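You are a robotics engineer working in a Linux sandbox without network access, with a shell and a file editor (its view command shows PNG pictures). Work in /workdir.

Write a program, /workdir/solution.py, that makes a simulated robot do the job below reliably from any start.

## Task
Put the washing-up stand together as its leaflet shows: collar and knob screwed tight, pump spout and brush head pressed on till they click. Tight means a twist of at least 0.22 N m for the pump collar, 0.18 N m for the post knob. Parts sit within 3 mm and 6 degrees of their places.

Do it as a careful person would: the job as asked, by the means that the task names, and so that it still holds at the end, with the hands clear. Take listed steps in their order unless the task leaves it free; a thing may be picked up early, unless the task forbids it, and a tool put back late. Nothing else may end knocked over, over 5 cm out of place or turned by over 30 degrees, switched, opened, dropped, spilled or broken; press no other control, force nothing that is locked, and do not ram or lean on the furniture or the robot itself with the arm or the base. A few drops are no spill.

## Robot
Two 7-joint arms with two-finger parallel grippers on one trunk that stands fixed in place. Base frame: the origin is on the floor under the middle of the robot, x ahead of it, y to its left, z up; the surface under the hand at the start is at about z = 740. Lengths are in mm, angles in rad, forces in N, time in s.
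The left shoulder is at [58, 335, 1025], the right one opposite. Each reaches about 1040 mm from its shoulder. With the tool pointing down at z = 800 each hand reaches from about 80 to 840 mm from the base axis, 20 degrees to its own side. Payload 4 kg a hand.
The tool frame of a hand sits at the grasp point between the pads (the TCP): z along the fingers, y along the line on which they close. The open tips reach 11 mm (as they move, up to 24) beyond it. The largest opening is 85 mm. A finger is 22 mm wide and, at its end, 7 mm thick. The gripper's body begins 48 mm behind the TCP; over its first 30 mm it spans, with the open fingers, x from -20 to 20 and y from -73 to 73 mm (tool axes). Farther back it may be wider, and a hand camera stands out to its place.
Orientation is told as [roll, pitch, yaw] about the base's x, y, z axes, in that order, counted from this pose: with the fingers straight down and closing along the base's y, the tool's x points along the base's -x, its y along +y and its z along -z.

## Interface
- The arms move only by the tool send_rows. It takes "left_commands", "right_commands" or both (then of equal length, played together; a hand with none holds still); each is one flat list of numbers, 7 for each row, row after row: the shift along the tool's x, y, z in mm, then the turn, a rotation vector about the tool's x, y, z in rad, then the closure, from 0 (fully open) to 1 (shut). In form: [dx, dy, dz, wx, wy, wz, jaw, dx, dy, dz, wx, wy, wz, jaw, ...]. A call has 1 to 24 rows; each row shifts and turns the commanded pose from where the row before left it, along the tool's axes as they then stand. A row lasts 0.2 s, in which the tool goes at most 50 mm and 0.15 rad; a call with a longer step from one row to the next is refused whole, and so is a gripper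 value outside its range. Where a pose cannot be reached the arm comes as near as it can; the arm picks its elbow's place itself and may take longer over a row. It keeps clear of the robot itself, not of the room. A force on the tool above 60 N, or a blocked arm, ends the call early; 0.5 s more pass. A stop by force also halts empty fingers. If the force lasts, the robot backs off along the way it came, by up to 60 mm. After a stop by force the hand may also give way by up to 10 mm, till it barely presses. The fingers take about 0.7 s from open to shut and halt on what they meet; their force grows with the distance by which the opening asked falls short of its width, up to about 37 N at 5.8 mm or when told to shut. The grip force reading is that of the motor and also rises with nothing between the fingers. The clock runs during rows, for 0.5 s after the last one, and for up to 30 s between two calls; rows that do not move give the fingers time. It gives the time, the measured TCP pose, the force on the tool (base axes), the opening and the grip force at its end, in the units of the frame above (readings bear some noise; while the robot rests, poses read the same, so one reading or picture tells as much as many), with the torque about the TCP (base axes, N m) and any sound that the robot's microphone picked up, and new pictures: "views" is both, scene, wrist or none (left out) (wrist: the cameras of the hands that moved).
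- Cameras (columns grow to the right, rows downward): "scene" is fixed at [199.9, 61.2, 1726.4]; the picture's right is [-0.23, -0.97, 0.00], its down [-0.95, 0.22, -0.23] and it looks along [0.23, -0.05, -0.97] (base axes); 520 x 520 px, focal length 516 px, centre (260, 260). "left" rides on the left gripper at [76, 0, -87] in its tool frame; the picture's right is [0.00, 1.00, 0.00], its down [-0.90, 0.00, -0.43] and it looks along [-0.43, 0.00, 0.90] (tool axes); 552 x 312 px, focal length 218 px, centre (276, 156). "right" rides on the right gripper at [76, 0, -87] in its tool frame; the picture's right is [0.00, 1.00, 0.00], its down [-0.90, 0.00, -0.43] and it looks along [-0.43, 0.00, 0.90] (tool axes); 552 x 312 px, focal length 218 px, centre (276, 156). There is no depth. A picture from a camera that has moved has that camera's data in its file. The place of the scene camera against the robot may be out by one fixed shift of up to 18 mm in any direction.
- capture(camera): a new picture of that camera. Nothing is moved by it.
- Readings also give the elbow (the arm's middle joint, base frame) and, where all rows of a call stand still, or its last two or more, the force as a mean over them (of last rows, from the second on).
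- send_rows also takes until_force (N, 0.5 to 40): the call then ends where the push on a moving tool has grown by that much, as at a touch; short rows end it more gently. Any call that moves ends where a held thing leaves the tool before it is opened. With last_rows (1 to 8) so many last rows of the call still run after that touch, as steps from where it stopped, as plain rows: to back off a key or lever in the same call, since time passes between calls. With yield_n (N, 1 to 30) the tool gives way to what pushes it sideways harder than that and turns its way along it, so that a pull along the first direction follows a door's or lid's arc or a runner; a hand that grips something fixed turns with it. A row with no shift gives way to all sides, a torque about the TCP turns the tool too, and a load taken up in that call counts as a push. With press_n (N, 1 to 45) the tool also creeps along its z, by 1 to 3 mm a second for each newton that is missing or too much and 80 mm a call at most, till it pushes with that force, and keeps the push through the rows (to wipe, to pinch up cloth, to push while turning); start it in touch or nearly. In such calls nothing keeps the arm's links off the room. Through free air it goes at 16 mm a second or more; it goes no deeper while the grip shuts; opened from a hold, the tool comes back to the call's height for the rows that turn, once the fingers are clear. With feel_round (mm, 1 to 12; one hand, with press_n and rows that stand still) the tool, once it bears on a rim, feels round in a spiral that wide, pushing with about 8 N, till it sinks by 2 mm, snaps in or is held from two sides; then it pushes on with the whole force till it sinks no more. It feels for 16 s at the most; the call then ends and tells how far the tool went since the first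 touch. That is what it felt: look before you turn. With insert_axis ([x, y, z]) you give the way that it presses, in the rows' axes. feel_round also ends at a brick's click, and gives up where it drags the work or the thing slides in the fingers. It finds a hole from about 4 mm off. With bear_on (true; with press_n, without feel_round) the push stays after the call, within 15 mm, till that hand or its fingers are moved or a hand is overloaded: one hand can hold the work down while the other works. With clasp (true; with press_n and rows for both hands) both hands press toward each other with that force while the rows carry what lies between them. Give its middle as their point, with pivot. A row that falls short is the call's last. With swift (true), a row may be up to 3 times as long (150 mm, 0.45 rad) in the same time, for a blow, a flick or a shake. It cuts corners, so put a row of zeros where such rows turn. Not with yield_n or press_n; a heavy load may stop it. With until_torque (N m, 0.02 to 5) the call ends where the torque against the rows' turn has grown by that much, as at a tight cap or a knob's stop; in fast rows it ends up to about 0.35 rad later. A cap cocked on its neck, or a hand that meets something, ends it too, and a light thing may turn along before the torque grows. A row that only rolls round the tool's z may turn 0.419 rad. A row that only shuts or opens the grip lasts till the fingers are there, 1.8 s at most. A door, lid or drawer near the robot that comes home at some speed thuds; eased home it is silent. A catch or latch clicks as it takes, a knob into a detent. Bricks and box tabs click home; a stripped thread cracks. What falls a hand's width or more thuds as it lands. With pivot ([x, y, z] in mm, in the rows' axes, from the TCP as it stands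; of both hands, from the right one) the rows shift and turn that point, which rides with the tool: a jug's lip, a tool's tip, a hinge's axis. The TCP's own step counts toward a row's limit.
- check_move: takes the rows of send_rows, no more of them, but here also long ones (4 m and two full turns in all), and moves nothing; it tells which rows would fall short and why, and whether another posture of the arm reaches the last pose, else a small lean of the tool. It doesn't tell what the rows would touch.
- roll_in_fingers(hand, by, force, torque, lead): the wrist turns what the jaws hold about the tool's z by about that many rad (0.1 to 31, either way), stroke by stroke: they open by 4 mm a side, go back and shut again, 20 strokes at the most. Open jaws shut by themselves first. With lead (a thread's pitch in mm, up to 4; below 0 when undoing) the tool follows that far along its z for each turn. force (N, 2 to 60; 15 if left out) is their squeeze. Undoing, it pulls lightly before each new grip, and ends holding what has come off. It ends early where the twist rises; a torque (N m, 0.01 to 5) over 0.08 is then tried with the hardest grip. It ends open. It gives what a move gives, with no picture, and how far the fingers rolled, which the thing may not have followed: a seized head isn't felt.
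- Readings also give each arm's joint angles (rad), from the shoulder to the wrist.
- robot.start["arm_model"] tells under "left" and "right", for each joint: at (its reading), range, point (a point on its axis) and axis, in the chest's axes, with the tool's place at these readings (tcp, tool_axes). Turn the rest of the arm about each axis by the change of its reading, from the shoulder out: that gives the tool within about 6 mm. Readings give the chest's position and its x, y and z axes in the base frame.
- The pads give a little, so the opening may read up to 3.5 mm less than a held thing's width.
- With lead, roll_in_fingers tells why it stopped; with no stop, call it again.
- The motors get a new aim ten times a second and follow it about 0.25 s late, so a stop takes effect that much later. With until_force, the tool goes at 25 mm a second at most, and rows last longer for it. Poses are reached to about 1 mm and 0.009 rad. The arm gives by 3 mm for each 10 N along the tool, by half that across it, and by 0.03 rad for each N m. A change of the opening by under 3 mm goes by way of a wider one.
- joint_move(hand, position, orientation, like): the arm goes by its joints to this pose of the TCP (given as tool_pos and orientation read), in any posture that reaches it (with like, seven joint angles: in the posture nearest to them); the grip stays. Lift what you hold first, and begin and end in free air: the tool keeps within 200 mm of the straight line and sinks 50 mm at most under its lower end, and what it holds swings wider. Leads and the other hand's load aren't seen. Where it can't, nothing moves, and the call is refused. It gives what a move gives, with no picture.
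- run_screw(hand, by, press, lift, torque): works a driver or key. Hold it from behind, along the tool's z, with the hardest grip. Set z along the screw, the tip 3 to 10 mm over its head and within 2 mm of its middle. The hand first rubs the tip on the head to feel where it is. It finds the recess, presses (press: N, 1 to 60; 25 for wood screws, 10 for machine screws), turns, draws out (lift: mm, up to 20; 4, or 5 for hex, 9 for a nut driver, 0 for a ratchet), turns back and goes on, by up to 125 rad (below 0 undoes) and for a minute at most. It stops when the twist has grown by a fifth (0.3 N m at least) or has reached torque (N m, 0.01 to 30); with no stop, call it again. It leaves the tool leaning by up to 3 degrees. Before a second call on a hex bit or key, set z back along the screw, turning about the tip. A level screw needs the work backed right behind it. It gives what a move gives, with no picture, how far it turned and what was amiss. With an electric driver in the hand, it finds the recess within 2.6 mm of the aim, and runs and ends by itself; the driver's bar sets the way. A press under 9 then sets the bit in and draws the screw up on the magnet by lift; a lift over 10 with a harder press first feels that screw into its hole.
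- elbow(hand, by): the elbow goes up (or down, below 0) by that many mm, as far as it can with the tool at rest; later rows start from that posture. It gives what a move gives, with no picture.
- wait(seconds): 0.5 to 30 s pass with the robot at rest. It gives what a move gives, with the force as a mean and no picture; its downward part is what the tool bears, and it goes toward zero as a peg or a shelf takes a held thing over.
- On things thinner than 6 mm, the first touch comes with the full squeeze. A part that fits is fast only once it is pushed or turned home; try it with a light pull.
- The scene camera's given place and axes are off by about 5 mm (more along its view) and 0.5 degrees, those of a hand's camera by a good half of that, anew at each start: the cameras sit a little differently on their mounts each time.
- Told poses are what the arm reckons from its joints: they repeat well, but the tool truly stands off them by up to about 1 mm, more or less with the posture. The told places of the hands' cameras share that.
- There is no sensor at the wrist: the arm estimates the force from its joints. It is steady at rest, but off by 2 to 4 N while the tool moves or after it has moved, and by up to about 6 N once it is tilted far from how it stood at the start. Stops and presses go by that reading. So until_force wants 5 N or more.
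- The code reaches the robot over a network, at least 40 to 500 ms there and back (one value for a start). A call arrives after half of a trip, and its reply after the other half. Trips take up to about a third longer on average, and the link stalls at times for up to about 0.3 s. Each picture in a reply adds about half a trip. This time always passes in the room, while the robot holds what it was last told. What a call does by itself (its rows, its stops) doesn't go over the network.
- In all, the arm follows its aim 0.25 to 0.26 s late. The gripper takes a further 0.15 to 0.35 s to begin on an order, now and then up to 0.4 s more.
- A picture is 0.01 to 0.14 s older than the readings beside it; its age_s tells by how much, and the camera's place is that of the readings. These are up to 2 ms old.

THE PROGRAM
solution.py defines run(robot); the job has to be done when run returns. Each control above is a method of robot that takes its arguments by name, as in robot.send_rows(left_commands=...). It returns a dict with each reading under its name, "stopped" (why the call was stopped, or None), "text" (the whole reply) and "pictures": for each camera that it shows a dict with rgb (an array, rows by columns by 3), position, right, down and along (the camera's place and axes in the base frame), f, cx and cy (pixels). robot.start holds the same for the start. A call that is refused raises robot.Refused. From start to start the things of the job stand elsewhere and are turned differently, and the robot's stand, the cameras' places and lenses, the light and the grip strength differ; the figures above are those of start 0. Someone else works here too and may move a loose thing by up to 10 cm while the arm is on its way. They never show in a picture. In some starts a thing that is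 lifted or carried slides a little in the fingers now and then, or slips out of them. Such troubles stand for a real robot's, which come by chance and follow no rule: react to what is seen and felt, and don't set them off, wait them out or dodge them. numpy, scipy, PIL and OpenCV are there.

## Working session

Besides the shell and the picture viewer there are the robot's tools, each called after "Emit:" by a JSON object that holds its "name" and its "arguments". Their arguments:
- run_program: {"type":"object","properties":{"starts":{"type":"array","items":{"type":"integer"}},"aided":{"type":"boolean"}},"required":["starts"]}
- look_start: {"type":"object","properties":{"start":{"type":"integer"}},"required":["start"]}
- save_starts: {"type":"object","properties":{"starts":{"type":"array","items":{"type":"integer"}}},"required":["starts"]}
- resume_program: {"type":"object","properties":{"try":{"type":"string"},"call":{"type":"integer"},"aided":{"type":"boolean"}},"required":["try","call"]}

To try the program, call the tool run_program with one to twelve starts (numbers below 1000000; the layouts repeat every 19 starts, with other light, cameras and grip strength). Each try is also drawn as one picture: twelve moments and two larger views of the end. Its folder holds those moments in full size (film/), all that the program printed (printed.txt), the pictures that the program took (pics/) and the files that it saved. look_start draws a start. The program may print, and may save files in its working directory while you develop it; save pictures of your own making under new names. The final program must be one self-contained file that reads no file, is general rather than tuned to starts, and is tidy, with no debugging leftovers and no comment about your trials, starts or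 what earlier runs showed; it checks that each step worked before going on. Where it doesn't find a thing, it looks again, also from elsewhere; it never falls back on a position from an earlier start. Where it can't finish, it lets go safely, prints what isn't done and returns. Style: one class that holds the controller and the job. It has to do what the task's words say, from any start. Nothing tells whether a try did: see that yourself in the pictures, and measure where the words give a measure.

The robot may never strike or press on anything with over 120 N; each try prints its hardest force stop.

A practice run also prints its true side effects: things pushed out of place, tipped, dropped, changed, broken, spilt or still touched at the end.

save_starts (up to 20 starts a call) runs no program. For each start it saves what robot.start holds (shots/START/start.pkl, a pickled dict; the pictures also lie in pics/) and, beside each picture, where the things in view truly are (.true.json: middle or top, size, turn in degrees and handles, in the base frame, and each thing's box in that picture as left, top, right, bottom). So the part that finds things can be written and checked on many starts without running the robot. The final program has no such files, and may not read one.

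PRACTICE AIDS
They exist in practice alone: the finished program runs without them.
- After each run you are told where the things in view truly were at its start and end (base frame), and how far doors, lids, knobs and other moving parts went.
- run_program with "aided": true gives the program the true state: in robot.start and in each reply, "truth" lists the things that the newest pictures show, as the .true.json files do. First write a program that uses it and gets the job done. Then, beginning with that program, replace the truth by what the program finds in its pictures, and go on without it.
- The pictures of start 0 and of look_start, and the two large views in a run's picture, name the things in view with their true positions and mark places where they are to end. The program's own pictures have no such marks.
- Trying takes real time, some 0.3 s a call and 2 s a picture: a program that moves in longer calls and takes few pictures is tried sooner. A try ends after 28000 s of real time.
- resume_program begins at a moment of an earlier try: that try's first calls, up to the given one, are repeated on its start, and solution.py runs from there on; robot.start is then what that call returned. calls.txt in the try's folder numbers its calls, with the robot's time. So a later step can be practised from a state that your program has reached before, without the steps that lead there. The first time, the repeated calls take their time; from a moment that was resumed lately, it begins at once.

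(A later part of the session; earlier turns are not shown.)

```bash
cd /workdir && cat src/d_arm.py src/e_control.py
```

```text
# --------------------------------------------------------------------- arms

UPPER_ARM, FOREARM, WRIST_TO_TCP = 421.0, 314.5, 309.5
KNUCKLES = 32  # so far behind the TCP the room between the fingers narrows


def tool_pose(xyz, yaw, tilt=0.0):
    """The tool with its closing line level, tilted about that line."""
    return pose(xyz, about_z(yaw) @ about_y(tilt) @ TOOL_DOWN)


def grasp_of(thing, spin, tilt, slide):
    """The tool's pose in the thing's frame, drawn back where the thing would meet the knuckles."""
    height = thing.low + thing.bite * np.cos(tilt) + 11 * abs(np.sin(tilt))
    grasp = tool_pose(about_z(spin) @ (slide, 0, height), spin, tilt)
    grasp = grasp @ pose((0, 0, thing.bite - finger_tip(thing.width)))
    cloud = carry(inverse(grasp), thing.cloud)
    return grasp @ pose((0, 0, np.min(cloud[np.abs(cloud[:, 1]) > 16, 2] + KNUCKLES, initial=0)))


def off_floor(thing, place, grasp):
    """The grasp, raised till the finger tips are clear of what the thing lies on at that place."""
    up = place[2, :3]
    lowest = up @ carry(grasp, (0, 0, finger_tip(thing.width))) - 11.5 * abs(up @ grasp[:3, 0])
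    return shifted(grasp, max(0, (thing.cloud @ up).min() + 2.2 - lowest) * up)


def workable(tool):
    """Whether the closing line is about level and the fingers point well down."""
    return (np.abs(tool[..., 2, 1]) < 0.14) & (tool[..., 2, 2] < -0.6)


def squared_up(thing, tool, grasp):
    """The thing's pose in the tool's frame once the pads have closed on it, and the point that they hold."""
    grip = inverse(tool) @ thing.pose
    side = grasp[:3, 1] if thing.flat else unit(grip[1, :3] * [1, 1, 0])
    pivot = carry(grasp, (0, 0, finger_tip(thing.width) - thing.bite))
    step = np.r_[0, -carry(grip, pivot)[1], 0, np.cross(grip[:3, :3] @ side, (0, 1, 0))]
    return nudged(grip, step, pivot), pivot


def clear_of(thing, grip):
    """The step back along the tool that takes the fingers clear of a thing at grip."""
    return pose((0, 0, carry(grip, thing.cloud)[:, 2].min() - finger_tip(thing.width) - HOVER))


def hand_shape(gap):
    """Fingers, gripper body, camera and wrist in the tool's frame."""
    return finger_shape(gap) + [disc(53, -150, -81), disc(48, -360, -150),
                                box(56, 44, -132, -76, at=(80, 0)), box(50, 96, -205, -140, at=(58, 0))]


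HAND_CLOUD = surface(hand_shape(85), 25)[0]


def posture(hand, tool):
    """The arm's build with the elbow on top.

    roll is the last joint's angle from the gap in its range, where the camera
    faces the shoulder; bend is the angle between forearm and tool; crossing
    tells how far the arm swings in front of the trunk, which a tilted tool adds to.
    """
    span = tool[:3, 3] - WRIST_TO_TCP * tool[:3, 2] - hand.shoulder
    reach = np.linalg.norm(span)
    ahead = span / reach
    along = np.clip((reach ** 2 + UPPER_ARM ** 2 - FOREARM ** 2) / (2 * reach), 0, UPPER_ARM)
    elbow = along * ahead + np.sqrt(UPPER_ARM ** 2 - along ** 2) * unit(UP - ahead[2] * ahead)
    forearm = unit(span - elbow) @ tool[:3, :3]
    heading = np.arctan2(span[1], span[0])
    return Record(reach=reach, heading=heading, crossing=(np.pi - lean_of(tool)) / 4 - hand.side * heading,
                  bend=np.arccos(forearm[2]), roll=np.arctan2(-forearm[1], -forearm[0]) % (2 * np.pi),
                  elbow=hand.shoulder + elbow, wrist=hand.shoulder + span)


def strain(hand, tool):
    """0 for an easy pose, 1 at the edge of what the arm can do."""
    arm = posture(hand, tool)
    return max(0, (arm.reach - 670) / 55, (290 - arm.reach) / 42, (arm.bend - 1.8) / 0.2, (0.55 - arm.bend) / 0.3,
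               (abs(arm.roll - np.pi) - 135 * DEG) / (35 * DEG), (190 - arm.wrist[0]) / 60,
               (arm.crossing - 60 * DEG) / (12 * DEG))


def reachable(hand, tool):
    arm = posture(hand, tool)
    return 246 < arm.reach < 726 and 0.15 < arm.bend < 2.03 and arm.wrist[0] > 120 and arm.crossing < 76 * DEG


def raised(hand, tool, height):
    """The pose lifted to that height, or as near to it as the arm reaches."""
    for lift in np.arange(height - tool[2, 3], 0, -5):
        if reachable(hand, shifted(tool, lift * UP)):
            return shifted(tool, lift * UP)
    return tool


def swing(hand, start, roll, goal, via=None, righting=1):
    """Poses from start to goal that keep the last joint, now at roll, within its range.

    With righting above 1 the tool stands more upright on the way than at its ends.
    """
    a, b = start[:3, 3], goal[:3, 3]
    bulge = np.zeros(3) if via is None else np.array([*(via - (a + b)[:2] / 2), 0])
    first, last = posture(hand, start), posture(hand, goal)
    veer, spin = last.heading - first.heading, last.roll - roll
    spin += wrap(yaw_of(goal) - yaw_of(start) - veer - spin)
    leans = [turn_vector(about_z(-yaw_of(end)) @ end[:3, :3] @ TOOL_DOWN) for end in (start, goal)]
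    count = 2 + int(max((np.linalg.norm(b - a) + 2 * np.linalg.norm(bulge)) / 25,
                        (abs(veer + spin) + np.linalg.norm(leans[1] - leans[0])) / 0.11 + 4 * (righting - 1)))
    path = []
    for share in np.arange(1, count + 1) / count:
        share -= 0.25 * np.sin(2 * np.pi * share) / (2 * np.pi)
        lean = (1 - share) ** righting * leans[0] + share ** righting * leans[1]
        rot = about_z(yaw_of(start) + share * (veer + spin)) @ turn(lean) @ TOOL_DOWN
        step = pose(a + share * (b - a) + np.sin(np.pi * share) * bulge, rot)
        off_course = posture(hand, step).heading - first.heading - share * veer
        path.append(pose(step[:3, 3], about_z(off_course) @ rot))
    return path


def rows_along(start, path, closure, step):
    """Rows for send_rows, none longer than step."""
    rows, here = [], start
    for goal in path:
        shift, spin = goal[:3, 3] - here[:3, 3], turn_vector(inverse(here) @ goal)
        count = max(1, int(np.ceil(max(np.linalg.norm(shift) / step, np.linalg.norm(spin) / 0.145))))
        for k in range(count):
            axes = here[:3, :3] @ turn(spin * k / count)
            rows.append([*(shift @ axes / count), *(spin / count), closure])
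        here = goal
    return rows


class StandAssembler:
    """The controller and the job. A step that cannot be finished raises RuntimeError."""

    def __init__(self, robot):
        self.robot = robot
        self.state = dict(robot.start)
        self.parts = make_parts()
        self.base = self.parts["base"]
        self.clicked = False  # whether a catch was last heard to take rather than to let go
        self.bare, self.foreign = np.zeros(AREA_CELLS, bool), np.zeros((0, 3))
        self.left = self.make_hand("left", 1, (420, 370, 1250))
        self.right = self.make_hand("right", -1, (380, -520, 1200))
        self.left_bound = max(self.left.shoulder[1] + 125, self.tool(self.left)[1, 3] + 60)
        self.burdens = {}  # what planning has worked out since anything last moved
        self.unmoved = []  # things that are not to be doubted during this step
        self.shunned = []  # postures that an arm failed to get to during this step

    def make_hand(self, name, side, rest):
        hand = Record(name=name, side=side, rest=tool_pose(rest, np.pi), closure=0.0, load=None, tare=0.0,
                      shoulder=np.add(self.state["chest position"], self.state["arm_model"][name]["point"][1]))
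        hand.told_mount = inverse(self.tool(hand)) @ self.told_camera(self.state["pictures"][name])
        hand.mount = hand.told_mount.copy()
        return hand

    # ------------------------------------------------------------ readings

    def call(self, control, **arguments):
        reply = getattr(self.robot, control)(**arguments)
        self.state.update(reply)
        heard = reply["text"].partition("heard:")[2].partition("\n")[0]
        snap, pop = max(heard.rfind("snap"), heard.rfind("click")), heard.rfind("pop")
        self.clicked = self.clicked if snap == pop else snap > pop
        return reply

    def tool(self, hand):
        rot = Rotation.from_euler("xyz", self.state[hand.name + "_orientation"]).as_matrix()
        return pose(self.state[hand.name + "_tool_pos"], rot @ TOOL_DOWN)

    def gap(self, hand):
        return float(np.clip(self.state[hand.name + "_finger_gap"], 0, 85))

    def roll(self, hand):
        return np.pi - hand.side * self.state[hand.name + "_joint angles"][6]

    def other(self, hand):
        return self.left if hand is self.right else self.right

    @staticmethod
    def told_camera(picture):
        axes = np.column_stack([picture["right"], picture["down"], picture["along"]])
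        return pose(picture["position"], Rotation.from_matrix(axes).as_matrix())

    def view(self, hand, picture):
        return make_view(picture, hand, self.tool(hand), self.gap(hand))

    def look(self, hand):
        self.call("wait", seconds=0.5)
        return self.view(hand, self.call("capture", camera=hand.name)["pictures"][hand.name])

    # -------------------------------------------------------------- motion

    def send(self, hand, rows, **options):
        """Plays the rows; raises LookupError if the load has left the fingers."""
        reply = self.call("send_rows", **{hand.name + "_commands": rows}, **options)
        if hand.load and reply["stopped"] and not options:
            self.call("wait", seconds=0.7)
        if hand.load and self.gap(hand) < 3:
            raise LookupError(f"the {self.unload(hand).name} has left the fingers")
        return reply

    def unload(self, hand):
        thing = hand.load
        thing.pose, thing.pivot, thing.held, hand.load = self.tool(hand) @ thing.pose, np.zeros(3), False, None
        return thing

    def follow(self, hand, path, step=40, **options):
        """Moves along the poses; gives the last reply."""
        rows = rows_along(self.tool(hand), path, hand.closure, step)
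        for chunk in np.array_split(np.array(rows), -(-len(rows) // 24)):
            reply = self.send(hand, chunk.ravel().tolist(), **options)
            if reply["stopped"]:
                break
        return reply

    def shift(self, hand, by, step=20, **options):
        return self.follow(hand, [shifted(self.tool(hand), by)], step, **options)

    def press(self, hand, force, seconds, **options):
        """Pushes straight down with that force."""
        rows = [0, 0, 0, 0, 0, 0, hand.closure] * round(seconds / 0.2)
        down = -UP @ self.tool(hand)[:3, :3]
        return self.send(hand, rows, press_n=force + hand.tare, insert_axis=down.tolist(), **options)

    def ease_off(self, hand):
        """Takes the spring out of the arm after a push."""
        push = self.state[hand.name + "_force"][2] - hand.tare
        if push > 3:
            self.shift(hand, ARM_GIVE * (push - 2) * UP, 3)

    def set_gap(self, hand, gap):
        hand.closure = float(np.clip(1 - gap / 85, 0, 1))
        return self.follow(hand, [self.tool(hand)])

    def standing(self, but=()):
        names = [p.name for p in but]
        return [p for p in self.parts.values() if p.pose is not None and not p.held and p.name not in names]

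    @staticmethod
    def loads(views):
        hand = views[-1].hand
        return [hand.load] if hand.load and all(view.hand is hand for view in views) else []

    def obstacles(self, hand, but=()):
        other = self.other(hand)
        clouds = [carry(p.pose, p.cloud) for p in self.standing(but)]
        return np.concatenate(clouds + [self.foreign, carry(other.rest, HAND_CLOUD)])

    def clearance(self, tool, gap, obstacles, load=None, grip=None):
        """The least distance, up to 40, from the hand and its load to the obstacles."""
        least = 40.0
        for shape, frame in [(hand_shape(gap), tool)] + ([(load.shape, tool @ grip)] if load else []):
            solids = [s for s in shape if not s.hole]
            outline = carry(frame, corners(solids))
            least = min(least, self.left_bound + 20 - outline[:, 1].max())
            near = obstacles[obstacles[:, 2] > outline[:, 2].min() - least]
            near = near[np.all((near > outline.min(0) - least) & (near < outline.max(0) + least), axis=1)]
            if len(near):
                least = min(least, distance(solids, carry(inverse(frame), near)).min())
        return least

    def route(self, hand, start, roll, goal, gap, load=None, grip=None):
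        """A short clear way: up, across and down. None if there is none."""
        obstacles = self.obstacles(hand, [load] if load else [])
        a, b = start[:3, 3], goal[:3, 3]
        aside = unit(np.cross(UP, b - a + [1e-3, 0, 0]))[:2]
        inward = hand.shoulder[:2] + [380, -130 * hand.side]
        ways = [(0, None, 1), (200, None, 4), (300, inward, 1), (400, inward, 4)]  # extra length, via, righting
        ways += [(40 + abs(d), (a + b)[:2] / 2 + d * aside, 1) for d in (-140, -90, -45, 45, 90, 140)]
        lowest = TABLE + (170 if load is None and np.linalg.norm((b - a)[:2]) > 100 else 0)
        heights = np.arange(np.clip(max(a[2], b[2]), lowest, TABLE + 300), TABLE + 441, 20)
        ends = min(self.clearance(end, gap, obstacles, load, grip) for end in (start, goal))
        small = np.linalg.norm(b - a) < 100 and np.linalg.norm(turn_vector(inverse(start) @ goal)) < 0.3
        for margin in (min(20, ends - 1) if small else 20, min(8, ends - 1)):
            for height, (_, *way) in sorted(product(heights, ways), key=lambda option: 2 * option[0] + option[1][0]):
                lifted = [raised(hand, end, height) for end in (start, goal)]
                path = [lifted[0]] + swing(hand, lifted[0], roll, lifted[1], *way)
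                if all(reachable(hand, step) for step in path[1:-1]) and all(
                        self.clearance(path[k], gap, obstacles, load, grip) >= margin
                        for k in np.argsort(np.arange(len(path)) * 0.382 % 1)):
                    return path + [goal]
        return None

    def travel(self, hand, goal):
        """Takes the hand to the goal round whatever stands between."""
        if goal is not hand.rest:
            self.park(self.other(hand))
        load = hand.load
        for _ in range(3):
            path = self.route(hand, self.tool(hand), self.roll(hand), goal, self.gap(hand),
                              load, load.pose if load else None)
            if path is None:
                break
            stopped = self.follow(hand, path)["stopped"]
            miss = inverse(self.tool(hand)) @ goal
            if not stopped and np.linalg.norm(miss[:3, 3]) < 6 and np.linalg.norm(turn_vector(miss)) < 3 * DEG:
                return self.raise_elbow(hand)
            self.shift(hand, 30 * UP)
            self.raise_elbow(hand)
        self.shunned.append((hand.name, posture(hand, goal)))
        raise RuntimeError(f"the {hand.name} hand finds no clear way")

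    def raise_elbow(self, hand):
        """Brings a strayed elbow back on top, away from the room and the other arm."""
        stray = self.state[hand.name + "_elbow"] - posture(hand, self.tool(hand)).elbow
        if np.linalg.norm(stray) > 50:
            self.call("elbow", hand=hand.name, by=100)
        joints, arm = self.state[hand.name + "_joint angles"], posture(hand, self.tool(hand))
        wound = max(abs(joints[2]), abs(joints[4])) > 1.7  # shoulder or wrist stand half a turn round
        if wound and self.tool(hand)[2, 3] > TABLE + 290:
            unwound = [-hand.side * arm.heading, 0.2, 0, joints[3], 0, arm.bend, hand.side * (np.pi - arm.roll)]
            with suppress(self.robot.Refused):
                self.call("joint_move", hand=hand.name, position=self.state[hand.name + "_tool_pos"],
                          orientation=self.state[hand.name + "_orientation"], like=[float(a) for a in unwound])

    def park(self, hand):
        if np.linalg.norm(self.tool(hand)[:3, 3] - hand.rest[:3, 3]) > 20:
            self.travel(hand, hand.rest)
```

```bash
cd /workdir && cat src/f_job.py src/g_grasp.py
```

```text
    # ------------------------------------------------------------- finding

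    def sweep(self, hand, aside=0):
        """Pictures of the hand's half of the table from above everything on it."""
        views = []
        for x, y, yaw in ((430, 170, 270), (430, 170, 90), (400, 300, 180), (590, 300, 180),
                          (590, 90, 180), (400, 90, 180)):
            place = (x - aside, 40 + hand.side * (y + aside), TABLE + 305)
            self.travel(hand, tool_pose(place, hand.side * yaw * DEG))
            views.append(self.look(hand))
        return views

    def survey(self):
        """Finds everything, and learns from it how the cameras sit on the hands."""
        hands = (self.left, self.right)
        own = [[self.view(hand, self.robot.start["pictures"][hand.name])] for hand in hands]
        for aside in (0, 60):
            for hand, views in zip(hands, own):
                views += self.sweep(hand, aside)
                hand.table_tone = table_tone(views)
            for thing in self.parts.values():
                thing.pose = None
            for least in (0.2, SEEN):
                if self.search(self.base, own[0] + own[1], least):
                    for hand, views in zip(hands, own):
                        hand.mount = hand.told_mount
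                        fit([self.base], views, hand=hand)
            missing = [name for name in SEARCH_ORDER if not self.search(self.parts[name], own[0] + own[1])]
            if self.base.pose is not None and not set(missing) & set(STEPS):
                break
            own = [[], []]
        if self.base.pose is None:
            raise RuntimeError("the base is not to be seen")
        for hand, views in zip(hands, own):
            fit([copy(p) for p in self.standing() if p.name != "leaflet"], views, (), (3, 2, 2), hand)
        self.map_table(own[0] + own[1])

    def map_table(self, views):
        """Notes where the table is bare but for the parts, and takes all else for low things in the way."""
        parts, kit = (ndimage.binary_dilation(footprint(things), np.ones((3, 3)), 8)
                      for things in ([p for p in self.standing() if p.width], self.standing()))
        self.bare = parts | (ndimage.median_filter(colour_map(views, "table", TABLE), 5) > 0.12)
        cells = 2 * np.argwhere((ndimage.binary_dilation(self.bare, iterations=8) & ~self.bare & ~kit)[::2, ::2])
        self.foreign = np.column_stack([AREA_CORNER + CELL * cells, np.full(len(cells), TABLE + 22)])
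        self.left_bound = max(self.left_bound, max(p.pose[1, 3] for p in self.standing()) + 75)

    def guesses(self, thing, views, others, tumbled):
        """Batches of poses to try, the likeliest kind first."""
        def free(floor):
            heights = [carry(o.pose, o.cloud)[:, 2] - TABLE - floor for o in others]
            return ~footprint([o for o, z in zip(others, heights) if z.min() < 3 and z.max() > 12])

        block = self.parts["block"]
        if thing.name in PACKED and block.pose is not None:
            yield [block.pose @ pose((side * 28, 0, PACKED[thing.name])) for side in (-1, 1)]
        if not tumbled:
            facing_robot = np.arange(140, 220, 3) * DEG if thing.name == "leaflet" else None
            yield likely_poses(thing, thing.rests[0], views, free(0), facing_robot)
            return
        deck = bounds(self.base.shape)[1][2]
        for rest, (floor, cells) in product(thing.rests, [(0, free(0)), (deck, free(deck) & footprint([self.base]))]):
            yield likely_poses(thing, shifted(rest, floor * UP), views, cells)

    def packed(self, thing):
        block = self.parts["block"]
        return (thing.name in PACKED and block.pose is not None
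                and distance(block.shape, carry(inverse(block.pose), thing.pose[:3, 3] + 10 * UP)) < 0)

    def riders(self, thing):
        """What goes along when the thing is moved."""
        return [p for p in self.standing()
                if thing is self.base and p.fitted or thing.name == "block" and self.packed(p)]

    def search(self, thing, views, least=SEEN, tumbled=False):
        """Seeks the thing anywhere in the pictures, lying any way up if tumbled; tells whether it is there."""
        riders = [(p, inverse(thing.pose) @ p.pose) for p in self.riders(thing)]
        others = self.standing([thing] + [p for p, _ in riders])
        screens = others + [p for p, _ in riders] + self.loads(views)
        finds, trial = [], copy(thing)
        trial.pivot = thing.middle
        for batch in self.guesses(thing, views, others, tumbled):
            found = Record(belief=0)
            for trial.pose in batch:
                if (any(overlap(trial, o) for o in others if not (o.name == "block" and self.packed(trial)))
                        or all(share_in_sight(trial, view, others) < 0.25 for view in views)):
                    continue
                for rider, offset in riders:
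                    rider.pose = trial.pose @ offset
                fit([trial], views, screens, (7, 4, 2) if thing.width else (9, 5, 3, 2))
                found = max(found, Record(belief=belief(trial, views, screens), pose=trial.pose), key=BELIEF)
            if found.belief and thing.width:
                found = polished(thing, found, views, screens, ON_TABLE)
            if found.belief > (SEEN - 0.1 if tumbled else least):
                finds.append(found)
            if found.belief > SEEN + CLEARLY_BETTER and not tumbled:
                break
        best = max(finds, key=lambda find: evidence(thing, find, views, screens), default=Record(belief=0))
        if finds and tumbled:
            propped = polished(thing, best, views, screens, TUMBLED)
            best = propped if propped.belief > best.belief + 2 * CLEARLY_BETTER else best
        if best.belief > least:
            thing.pose = best.pose
        for rider, offset in riders:
            rider.pose = thing.pose @ offset
        return best.belief > least

    def look_round(self, hand, spots):
        """Pictures from low over the spots, with the camera on another side each time."""
        views = []
        for spot, swivel in zip(spots, np.linspace(-1.7, 1.7, len(spots))):
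            heading = posture(hand, tool_pose(spot, 0)).heading
            tool = self.clear_above(hand, tool_pose(spot, heading + np.pi + swivel))
            if tool is not None:
                self.travel(hand, tool)
                views.append(self.look(hand))
        return views

    def inspect(self, thing):
        """Makes out from close by which way up a loose part lies; tells whether it is there."""
        spot = carry(thing.pose, thing.middle) + 45 * UP
        hand = min(self.left, self.right, key=lambda h: strain(h, tool_pose(spot, np.pi)) - h.side * spot[1] / 300)
        if not hand.load:
            self.set_gap(hand, 85)
        views = self.look_round(hand, [spot] * 3)
        return not views or self.search(thing, views, SEEN + CLEARLY_BETTER, tumbled=True)

    def find_again(self, thing, hand):
        """Looks for a thing that has left its place: near that place first, then everywhere."""
        views = []
        for offset in ((-70, 0), (20, 70), (20, -70)) if thing.pose is not None else ():
            place = np.clip(thing.pose[:2, 3] + offset, (300, -330), (590, 330))
            tool = tool_pose((*place, TABLE + 280), np.pi)
            if strain(hand, tool) < 1:
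                self.travel(hand, self.clear_above(hand, tool, tool))
                views.append(self.look(hand))
        for helper in (hand, self.other(hand), None):
            if views and not thing.width and self.search(thing, views, SEEN + (0.15 if helper else 0.05)):
                return
            if views and thing.width and self.search(thing, views, SEEN - 0.1, tumbled=True) and self.inspect(thing):
                return
            if helper:
                views += self.sweep(helper)
        raise RuntimeError(f"the {thing.name} is not to be seen")

    def notice_changes(self, hand, views):
        """Seeks loose things that are plainly gone from their places; tells whether there were any."""
        screens = self.standing() + self.loads(views)
        gone = []
        for thing in self.standing():
            if not (thing.name in self.unmoved or thing.fitted or self.packed(thing)):
                trial = copy(thing)
                whole = [view for view in views if share_in_sight(thing, view, screens) > 0.7]
                fit([trial], whole, screens, (5, 3))
                if whole and belief(trial, whole, screens) < SEEN - 0.1:
                    gone.append(thing)
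        for thing in gone:
            before = thing.pose[:3, 3]
            self.find_again(thing, hand)
            if np.linalg.norm(thing.pose[:3, 3] - before) < 5:
                self.unmoved.append(thing.name)
        return bool(gone)

    def clear_above(self, hand, tool, otherwise=None):
        """The pose, raised till the hand and its load are clear, as long as that is within reach."""
        load, obstacles = hand.load, self.obstacles(hand)
        while strain(hand, tool) < 1:
            if self.clearance(tool, self.gap(hand), obstacles, load, load.pose if load else None) >= 12:
                return tool
            tool = shifted(tool, 10 * UP)
        return otherwise

    def calibrate(self, hand):
        """Refines the camera's place on the hand from close views of the base, taken from all round."""
        for _ in range(3):
            views = self.look_round(hand, carry(self.base.pose, [(-30, 0, 90), (30, 0, 90)] * 2))
            trial, rough = copy(self.base), hand.mount
            fit([trial], views, self.standing(), (4, 3, 2, 2), hand)
            steady = all(edge_support(trial, [view], self.standing()) > 0.65 for view in views)
            if steady and len(views) >= 3:
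                self.base.pose = trial.pose
                return
            hand.mount = rough
            if steady:
                return
            self.find_again(self.base, hand)

    # ------------------------------------------------------------ planning

    def home_of(self, thing):
        """The thing's place in the stand, upright."""
        home = self.parts[thing.on].pose @ thing.seat
        return pose(home[:3, 3], about_z(yaw_of(self.base.pose)))

    def burden(self, hand, tool, gap, rise, obstacles):
        """How awkward it is to work at a pose and to come down to it; inf if it can't be done."""
        effort = max(strain(hand, tool), strain(hand, shifted(tool, rise * UP)))
        if effort >= 1:
            return np.inf
        room = min(self.clearance(shifted(tool, height * UP), gap, obstacles)
                   for height in (0, rise / 2, rise, TABLE + 300 - tool[2, 3]))
        if room < 0.5 or carry(tool, corners(hand_shape(gap)))[:, 2].min() < TABLE + 1.5:
            return np.inf
        arm, across = posture(hand, tool), max(0, -hand.side * tool[1, 3] - 150)
        failures = sum(name == hand.name and np.linalg.norm(arm.wrist - bad.wrist) < 120 and abs(arm.roll - bad.roll) < 1
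                       for name, bad in self.shunned)
        return 4 * effort ** 2 + 30 / (room + 2) + 0.25 * (arm.roll - np.pi) ** 2 + across / 80 + 40 * failures

    def plan(self, thing, goal, turns, tilts, rise):
        """The best hand and grip to bring the thing down by rise to the goal, with any one of the turns."""
        obstacles = {hand.name: self.obstacles(hand, [thing]) for hand in (self.left, self.right)}
        best, lift, turns = Record(cost=np.inf), self.rise(thing), np.array(turns)

        def burden(hand, tool, gap, height):
            key = (hand.name, gap, height, (tool.round(2) + 0).tobytes())
            if key not in self.burdens:
                self.burdens[key] = self.burden(hand, tool, gap, height, obstacles[hand.name])
            return self.burdens[key]

        for tilt, slide, spin in product(tilts, thing.slides, thing.spins):
            oddness, grasp = 10 * abs(tilt) + abs(slide) / 12, grasp_of(thing, spin, tilt, slide)
            choices = turns[workable(turns @ grasp)] if oddness + 2 < best.cost and workable(thing.pose @ grasp) else []
            if not len(choices):
                continue
            grasp = off_floor(thing, choices[0], off_floor(thing, thing.pose, grasp))
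            start = thing.pose @ grasp
            for hand in (self.left, self.right):
                cost, spare = min((oddness + burden(hand, start, thing.width + spare, lift) + 20 / spare, spare)
                                  for spare in (OPEN_WIDE, OPEN_ENOUGH, OPEN_BARELY))
                for turned in choices if cost < best.cost else ():
                    end = goal @ turned @ grasp
                    total = cost + burden(hand, end, thing.width + OPEN_ENOUGH, rise)
                    if total < best.cost:
                        total += 0.1 * abs(posture(hand, start).roll - posture(hand, end).roll)
                        best = min(best, Record(cost=total, hand=hand, grasp=grasp, opening=thing.width + spare,
                                                goal=goal, turned=turned), key=COST)
        return best if best.cost < np.inf else None

    def plan_home(self, thing):
        return self.plan(thing, self.home_of(thing), thing.turns, thing.tilts, thing.depth + HOVER)

    def free_spots(self, thing):
        """Places on the table with room for the thing, the roomiest first."""
        room = CELL * ndimage.distance_transform_edt(self.bare & ~footprint(self.standing([thing])))
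        x, y = AREA_CORNER[:, None, None] + CELL * np.indices(AREA_CELLS)
        room *= (abs(x - 430) < 150) & (abs(y - 30) < 300)
        spots = []
        while len(spots) < 8 and room.max() > np.ptp(thing.cloud, axis=0).max() / 2 + 5:
            spots.append(np.array([x.flat[room.argmax()], y.flat[room.argmax()], TABLE]))
            room *= np.hypot(x - spots[-1][0], y - spots[-1][1]) > 70
        return spots

    def plan_stage(self, thing, stages):
        """The best move to one of the stages, counting the cost of the way home from there."""
        moves = []
        for stage in stages:
            move = self.plan(thing, stage.goal, stage.turns, ANY_TILT, HOVER)
            if move:
                move.cost += stage.cost + 30
                moves.append(move)
        return min(moves, key=COST, default=None)

    def plan_detour(self, thing):
        """The first of the moves that turn the thing, or stand it up, at a free spot till it can be brought home."""
        trial, moves = copy(thing), []
        rests = [rest for rest in thing.rests if lean_of(rest) < max(lean_of(thing.pose), lean_of(thing.rests[0])) + 1]
        for spot in self.free_spots(thing):
            stages = []
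            for rest in rests:
                ways = [pose(rot=about_z(yaw)) @ rest for yaw in ANY_YAW]
                nearer = [stage for stage in stages if lean_of(stage.turns[0]) < lean_of(rest) - 1]
                for turns in [way @ thing.turns for way in ways] if on_side(rest) else [ways]:
                    trial.pose = pose(spot) @ turns[0]
                    onward = self.plan_home(trial) or self.plan_stage(trial, nearer)
                    if onward:
                        stages.append(Record(goal=pose(spot), turns=turns, cost=onward.cost))
            moves += filter(None, [self.plan_stage(thing, stages)])
            if len(moves) == 3:
                break
        return min(moves, key=COST, default=None)

    def rise(self, thing):
        """How far the thing is lifted to get it free."""
        if self.packed(thing):
            return 70 - PACKED[thing.name] + HOVER
        offset = thing.pose[:3, 3] - self.home_of(thing)[:3, 3]
        return HOVER + (max(0, thing.depth - offset[2]) if np.hypot(*offset[:2]) < 15 else 0)

    # -------------------------------------------------------------- taking

    def study(self, hand, hover):
        """Two pictures of what lies under the pose: one from straight above it, one from the pose."""
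        views = []
        ahead, across = unit(hover[:3, 0] * [1, 1, 0]), hover[:3, 1]
        for offset in (-65 * ahead + 32 * across, -65 * ahead - 32 * across, 40 * across, -40 * across):
            tool = self.clear_above(hand, shifted(hover, offset))
            if tool is not None and tool[2, 3] < hover[2, 3] + 45:
                self.travel(hand, tool)
                views.append(self.look(hand))
                break
        self.travel(hand, hover)
        return views + [self.look(hand)]

    def measure(self, thing, views, *slacks):
        """Refines the pose from close pictures; tells whether the thing is still there.

        Of several slacks, a later one counts only if it explains the pictures clearly better.
        """
        others, best = self.standing([thing]) + self.loads(views), Record(belief=SEEN, pose=None)
        shows_turn = thing.symmetry and not thing.flat if thing.held else thing.symmetry or on_side(thing.pose)
        for slack in slacks:
            found = refined(thing, views, others, slack * [1, 1, 1, 1, 1, bool(shows_turn)])
            if found.belief > best.belief + CLEARLY_BETTER:
                best = found
        if best.pose is None:
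            return False
        for rider in self.riders(thing):
            rider.pose = best.pose @ inverse(thing.pose) @ rider.pose
        thing.pose = best.pose
        return True

    def take(self, thing, plan):
        """Grips the thing and lifts it; tells whether that worked."""
        hand, grasp, opening = plan.hand, plan.grasp, plan.opening
        back = clear_of(thing, inverse(grasp))
        self.set_gap(hand, thing.width + OPEN_WIDE)
        views = self.study(hand, thing.pose @ grasp @ back)
        if self.notice_changes(hand, views):
            return False
        if not self.measure(thing, views, CLOSE_BY, *[LEANING] * bool(thing.pose[2, 3] > TABLE + 3)):
            raise LookupError(f"the {thing.name} is gone")
        tool, rise = thing.pose @ grasp, self.rise(thing)
        if opening < self.gap(hand) - 3:
            self.set_gap(hand, opening)
        if not self.follow(hand, [tool @ back, tool], 5, until_force=9)["stopped"]:
            self.set_gap(hand, 0)
            view, gripped = self.look(hand), copy(thing)
            gripped.held, (gripped.pose, gripped.pivot) = True, squared_up(thing, view.tool, grasp)
            if abs(self.gap(hand) - thing.width) < 4 and self.measure(gripped, [view], GRIPPED + thing.sway):
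                thing.pose, thing.pivot, thing.held, hand.load = gripped.pose, gripped.pivot, True, thing
                self.shift(hand, rise * UP, 10)
                return True
            self.set_gap(hand, opening)
        self.follow(hand, [tool @ back], 10)
        return False

    def check_grip(self, hand, views):
        """Measures anew how the load sits between the fingers."""
        self.measure(hand.load, views, GRIPPED + hand.load.sway, SLID)
        hand.tare = float(np.clip(self.state[hand.name + "_force"][2], -5, 5))

    def set_down(self, hand, place):
        """Puts the load on the table at that pose."""
        thing = hand.load
        self.travel(hand, shifted(place, HOVER * UP) @ inverse(thing.pose))
        self.check_grip(hand, [self.look(hand)])
        self.follow(hand, [shifted(place, 3 * UP) @ inverse(thing.pose)], 5, until_force=9)
        self.press(hand, 6, 1.2)
        self.release(hand)
        thing.pose = place

    def put_aside(self, hand):
        """Puts the load on a free spot, in any way in which it rests there."""
        thing, obstacles = hand.load, self.obstacles(hand)
        for rest, spot in product(thing.rests, self.free_spots(thing)):
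            places = [pose(spot, about_z(yaw)) @ rest @ turned for turned, yaw in product(thing.turns, ANY_YAW)]
            options = [Record(place=place, cost=self.burden(hand, tool, thing.width + OPEN_WIDE, HOVER, obstacles))
                       for place, tool in zip(places, places @ inverse(thing.pose)) if workable(tool)]
            if options and min(map(COST, options)) < np.inf:
                return self.set_down(hand, min(options, key=COST).place)
        raise RuntimeError(f"there is no room to put the {thing.name} down")

    def release(self, hand):
        """Opens the fingers and draws them off the load."""
        if not hand.load.loose:
            self.ease_off(hand)
        back = clear_of(hand.load, hand.load.pose)
        self.set_gap(hand, self.unload(hand).width + OPEN_ENOUGH)
        self.follow(hand, [self.tool(hand) @ back], 12)
```

```bash
cd /workdir && cat dev/build.sh dev/hooks.py dev/x_a.py dev/x_drop.py dev/l.sh dev/ed.py dev/fake.py dev/off.py
```

```text
#!/bin/bash
# build.sh [devfile [checkpoint.pkl]]
cd /workdir
if [ -n "$1" ]; then
python3 - "$2" > /tmp/state.py <<'P'
import sys,base64,pickle
f=sys.argv[1]
if f:
    st=pickle.load(open('/workdir/shots/0/start.pkl','rb'))
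    st={'arm_model':st['arm_model'],'pictures':{k:{a:b for a,b in v.items() if a!='rgb'} for k,v in st['pictures'].items()}}
    print('STATE =',base64.b64encode(open(f,'rb').read())); print('START =',base64.b64encode(pickle.dumps(st)))
    print('resume at call',pickle.load(open(f,'rb'))['misc']['ncall'],file=sys.stderr)
else: print('STATE = None')
P
cat $(LC_ALL=C ls src/*.py) dev/hooks.py /tmp/state.py $1 > solution.py; else cat $(LC_ALL=C ls src/*.py) > solution.py; fi
python3 -m py_compile solution.py && wc -l solution.py


import pickle, time, traceback
np.set_printoptions(precision=2, suppress=True, linewidth=220)
_LOG = open('log.txt', 'w')
def log(*a):
    print(*a, file=_LOG, flush=True)
TN = {'base':'stand base','block':'packing block','leaflet':'stand leaflet','flask':'soap flask','grid':'sponge grid','pot':'brush pot','insert':'pump insert','handle':'brush handle','collar':'pump collar','spout':'pump spout','head':'brush head','post':'square post','bar':'cloth bar','knob':'post knob'}
class Dev(StandAssembler):
    nview = 0; ncall = 0
    def __init__(s, robot):
        s.T = {t['name']: t for t in robot.start.get('truth') or []}
        super().__init__(robot)
    def call(s, control, **a):
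        r = super().call(control, **a); s.ncall += 1
        for t in r.get('truth') or []: s.T[t['name']] = t
        h = a.get('hand') or ('left' if 'left_commands' in a else 'right' if 'right_commands' in a else None)
        extra = [l for l in r['text'].split('\n') if not l.startswith(('time_s', 'left_', 'right_', 'chest', 'left joints', 'right joints', 'taken', 'stops so far', 'hardest press'))]
        if h and control != 'check_move':
            log(f"  #{s.ncall} {s.state['time_s']:.0f}s {control.replace('send_rows', '')} {h[0]}", *[(f'{len(v) // 7}r' if 'commands' in k else f'{k}={v}') for k, v in a.items() if k not in ('hand', 'insert_axis')], '|', *s.state[h + '_tool_pos'], '|', *(np.degrees(s.state[h + '_orientation']).round(1)), 'F', *np.round(s.state[h + '_force']).astype(int), 'Tz', s.state[h + '_torque'][2], 'g', s.state[h + '_finger_gap'], 'j3', round(s.state[h + '_joint angles'][2], 1), 'el', round(s.state[h + '_elbow'][1]), *[e.replace("the force on the tool changed by as much as was asked; the commanded pose now lies on the row's line, as far along as the tool got", 'TOUCH') for e in extra])
        elif extra: log(f'  #{s.ncall}', control, *extra)
        return r
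    def view(s, hand, picture):
        v = super().view(hand, picture); v.index = s.nview
        pickle.dump(dict(pic=picture, hand=hand.name, tool=v.tool, gap=s.gap(hand), mount=hand.mount, tone=getattr(hand, 'table_tone', None), T=dict(s.T), ncall=s.ncall,
                         parts={n: (p.pose, p.held, p.fitted) for n, p in s.parts.items()}), open(f'v{s.nview:03d}.pkl', 'wb'))
        log(f'  view {s.nview} {hand.name}'); s.nview += 1
        return v
    def search(s, thing, views, *a, **k):
        _POL.clear(); t0 = time.time(); r = super().search(thing, views, *a, **k)
        log('search', thing.name, r, f'{time.time() - t0:.0f}s', *([[v.index for v in views], *_POL] if k else []), *([round(belief(thing, views, s.standing()), 2), s.vs(thing)] if r else [])); return r
    def measure(s, thing, views, *a, **k):
        p0 = thing.pose; _FITS.clear(); r = super().measure(thing, views, *a, **k)
        log('measure', thing.name + '*' * thing.held, r, [v.index for v in views], *[f'{b:.2f}{(q @ [*thing.pivot, 1] - p0 @ [*thing.pivot, 1])[:3].round(1)}' for b, q in _FITS], s.vs(thing, views[-1].tool)); return r
    def vs(s, p, tool=None):
        if p.pose is None: return 'nowhere'
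        if p.held and tool is None: tool = s.tool(s.left if s.left.load else s.right)
        q = tool @ p.pose if p.held else p.pose
        t = s.T.get(TN[p.name]); c = carry(q, np.mean(bounds(p.shape), 0))
        return f"at {c.round(1)} y{yaw_of(q) / DEG:.1f} l{lean_of(q) / DEG:.1f}" + (f" | err {(c - t['centre']).round(1)} y{t['yaw']} l{t['tilt']}" if t else '')
    def checkpoint(s, name):
        hs = {h.name: {k: (v.name if k == 'load' and v else v) for k, v in vars(h).items()} for h in (s.left, s.right)}
        ps = {n: {k: v for k, v in vars(p).items() if k in ('pose', 'held', 'fitted', 'pivot')} for n, p in s.parts.items()}
        pickle.dump(dict(hands=hs, parts=ps, T=s.T, misc={k: v for k, v in vars(s).items() if k in ('left_bound', 'bare', 'foreign', 'clicked', 'ncall', 'nview')}), open(f'cp_{name}.pkl', 'wb'))
        log('== checkpoint', name, 'call', s.ncall, 't', s.state['time_s'])
    def restore(s, blob):
        import base64
        d = pickle.loads(base64.b64decode(blob)); vars(s).update(d['misc']); s.T = {**d['T'], **s.T}
        for n, v in d['parts'].items(): vars(s.parts[n]).update(v)
        for h in (s.left, s.right):
            d['hands'][h.name].pop('rest'); vars(h).update(d['hands'][h.name]); h.load = s.parts[h.load] if h.load else None
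    def take(s, thing, r):
        log('take', thing.name, r.hand.name, round(float(r.cost), 1), 'tilt', round(float(180 - lean_of(r.grasp) / DEG)), 'spare', round(r.opening - thing.width), 'to', r.goal[:3, 3].round())
        ok = super().take(thing, r)
        if not ok: log('TAKE FAILED', thing.name)
        else: log('held', thing.name, carry(thing.pose, thing.pivot), turn_vector(thing.pose @ r.grasp) / DEG, 'force', s.state[r.hand.name + '_gripper_force'])
        return ok
    def mount(s, thing):
        super().mount(thing); s.checkpoint(thing.name)
    def sink(s, hand, till):
        r = super().sink(hand, till)
        if not r: s.look(hand); log('SINK FAILED', hand.load.name, s.vs(hand.load))
        return r
    def press(s, hand, *a, **k):
        r = super().press(hand, *a, **k)
        if hand.load and hand.load.on: log('press', hand.load.name, np.round(a, 1), k, 'left', (s.tool(hand) @ hand.load.pose)[:3, 3] - s.home_of(hand.load)[:3, 3], 'F', r[hand.name + '_force'])
        return r
    def find_again(s, thing, hand):
        log('FIND AGAIN', thing.name, s.vs(thing)); return super().find_again(thing, hand)
    def calibrate(s, h):
        m = h.mount; super().calibrate(h); log('calib', h.name, h.mount[:3, 3] - m[:3, 3], turn_vector(inverse(m) @ h.mount) / DEG)
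    def in_place(s, thing, hand, turned):
        r = super().in_place(thing, hand, turned); o = inverse(s.home_of(thing) @ turned) @ thing.pose
        log('in_place' if r else 'NOT IN PLACE', thing.name, o[:3, 3].round(1), (turn_vector(o) / DEG).round(1)); return r
    def withdraw(s, hand):
        log('withdraw', hand.name); return super().withdraw(hand)
_FITS = []; _refined = refined; _print = print
def refined(*a):
    r = _refined(*a); _FITS.append((r.belief, r.pose)); return r
_POL = []; _polished = polished
def polished(t, f, *a):
    r = _polished(t, f, *a); _POL.append(f'{lean_of(r.pose) / DEG:.0f}@{carry(r.pose, t.cloud)[:, 2].min() - TABLE:.0f}:{r.belief:.2f}'); return r
def print(*a, **k):
    _print(*a, **k)
    if not k: log('PRINT', *a)
def begin(robot):
    if STATE:
        r = robot.wait(seconds=0.5); st = pickle.loads(__import__('base64').b64decode(START))
        for k, v in {**st, **{k: v for k, v in r.items() if k != 'pictures'}}.items(): robot.start[k] = v
    s = Dev(robot)
    if STATE: s.restore(STATE); s.ncall += 1
    return s
def run(robot):
    try: Dev(robot).run()
    except Exception: log(traceback.format_exc()); print('EXC')
# drops parts on purpose (dev only) and lets the program recover
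class Drop(Dev):
    def seat(s, hand, turned):
        t = hand.load
        if t.name in s.todo:
            s.todo.remove(t.name)
            s.travel(hand, shifted(s.tool(hand), (TABLE + s.rng.uniform(90, 140) - carry(s.tool(hand) @ t.pose, t.cloud)[:, 2].min()) * UP))
            tool = s.tool(hand); way = unit((s.home_of(t) - tool)[:3, 3] * [1, 1, 0])
            goal = shifted(tool, 30 * way) @ pose(rot=turn([s.rng.uniform(-.3, .3), s.rng.uniform(-.3, .3), 0]))
            if s.clearance(goal, 85, s.obstacles(hand), t, t.pose) > 10: s.follow(hand, [goal])
            s.unload(hand); s.set_gap(hand, 85); s.call('wait', seconds=2); s.follow(hand, [tool]); s.look(hand)
            log('DROPPED', t.name, s.T.get(TN[t.name])['centre'], 'tilt', s.T.get(TN[t.name])['tilt'], 'from', t.pose[:3, 3].round())
            raise LookupError('dropped')
        return super().seat(hand, turned)
    def mount(s, t):
        if t.on != 'base' and not s.parts[t.on].fitted or t.name == 'collar' and not s.parts['insert'].fitted: return
        try: super().mount(t)
        except RuntimeError as e:
            log('GAVE UP', t.name, e)
            for h in (s.left, s.right): s.withdraw(h)
def run(robot):
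    s = Drop(robot); s.rng = np.random.default_rng(int(sum(robot.start['left_tool_pos']) * 10))
    s.todo = list(s.rng.choice(STEPS, NDROP, replace=False)); log('TODO', s.todo)
    try: s.run()
    except Exception: log(traceback.format_exc()); print('EXC')
NDROP = 4
#!/bin/bash
# brief log: drop plain moves
grep -vE '^  view|el -?[0-9]+$' /workdir/runs/$1*/log.txt | cut -c1-${2:-330} | tr -s ' '
def sub(f,*pairs):
    f='/workdir/'+f; s=open(f).read()
    for a,b in pairs:
        if isinstance(a,tuple):
            assert s.count(a[0])==1,(f,a[0],s.count(a[0])); i=s.index(a[0]); j=s.index(a[1],i+1) if a[1] else len(s); s=s[:i]+b+s[j:]
        else:
            assert s.count(a)==1,(f,a,s.count(a)); s=s.replace(a,b)
    open(f,'w').write(s)
def fake(cp):
    st=load('/workdir/shots/0/start.pkl'); s=StandAssembler(Record(start=st)); d=load(cp); vars(s).update(d['misc']); s.T=d['T']
    for n,v in d['parts'].items(): vars(s.parts[n]).update(v)
    for h in (s.left,s.right): vars(h).update(d['hands'][h.name]); h.load=s.parts[h.load] if h.load else None
    return s
import sys,glob,pickle,os,time
sys.path.insert(0,'/workdir/dev')
_src=''.join(open(f).read() for f in sorted(glob.glob('/workdir/src/*.py'))); open('/tmp/_all.py','w').write(_src); exec(compile(_src,'/tmp/_all.py','exec'))
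from mont import load,mont,gam
from truth import truth
np.set_printoptions(precision=2, suppress=True, linewidth=220)
TN = {'base':'stand base','block':'packing block','leaflet':'stand leaflet','flask':'soap flask','grid':'sponge grid','pot':'brush pot','insert':'pump insert','handle':'brush handle','collar':'pump collar','spout':'pump spout','head':'brush head','post':'square post','bar':'cloth bar','knob':'post knob'}
SURVEYS={int(d.split('start')[1]):d for d in glob.glob('/workdir/runs/01[012]_start*')}
def load_views(d,idx=None,own_mount=False):
    hands={}; vs=[]
    fs=sorted(glob.glob(d+'/v*.pkl')) if idx is None else [f'{d}/v{i:03d}.pkl' for i in idx]
    for f in fs:
        r=load(f)
        h=Record(name=r['hand'],load=None,mount=r['mount'].copy(),table_tone=r.get('tone')) if own_mount else hands.setdefault(r['hand'],Record(name=r['hand'],load=None,mount=r['mount'].copy(),table_tone=r.get('tone')))
        v=make_view(r['pic'],h,r['tool'],r['gap']); v.rec=r; v.index=int(f[-7:-4]); vs.append(v)
    return vs,hands
def true_pose(name,T,P):
    t=T[TN[name]]; c=np.array(t.get('middle') or t.get('centre'),float); yaw=np.radians(t.get('turn',t.get('turned',t.get('yaw',0))))
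    lo,hi=bounds(P[name].shape); R=about_z(yaw)
    if name=='spout': c=c+12*np.array([-np.sin(yaw),np.cos(yaw),0])
    return pose(c-R@[0,0,hi[2]/2],R)
def draw(v,things,others=(),s=2,g=0.8,crop=None):
    im=cv2.resize(gam(v.rgb,g),None,fx=s,fy=s,interpolation=cv2.INTER_CUBIC)
    for t in things:
        if t.pose is None: continue
        fr=place_in(t,v); eye=carry(inverse(fr),camera_of(v)[:3,3])
        m,_,_=visible_edges(t.shape,eye,2.5*max(np.linalg.norm(eye),60)/v.focal)
        if not len(m): continue
        w=carry(fr,m); w=w[in_sight(v,w,[o for o in others if o.name!=t.name])]
        for p in project(v,w)[0]: cv2.circle(im,tuple(int(x) for x in np.round(((p+.5)*s-.5)*16)),12,(255,0,0),-1,cv2.LINE_AA,4)
    if crop is not None: im=im[crop[1]*s:crop[3]*s,crop[0]*s:crop[2]*s]
    return im
```

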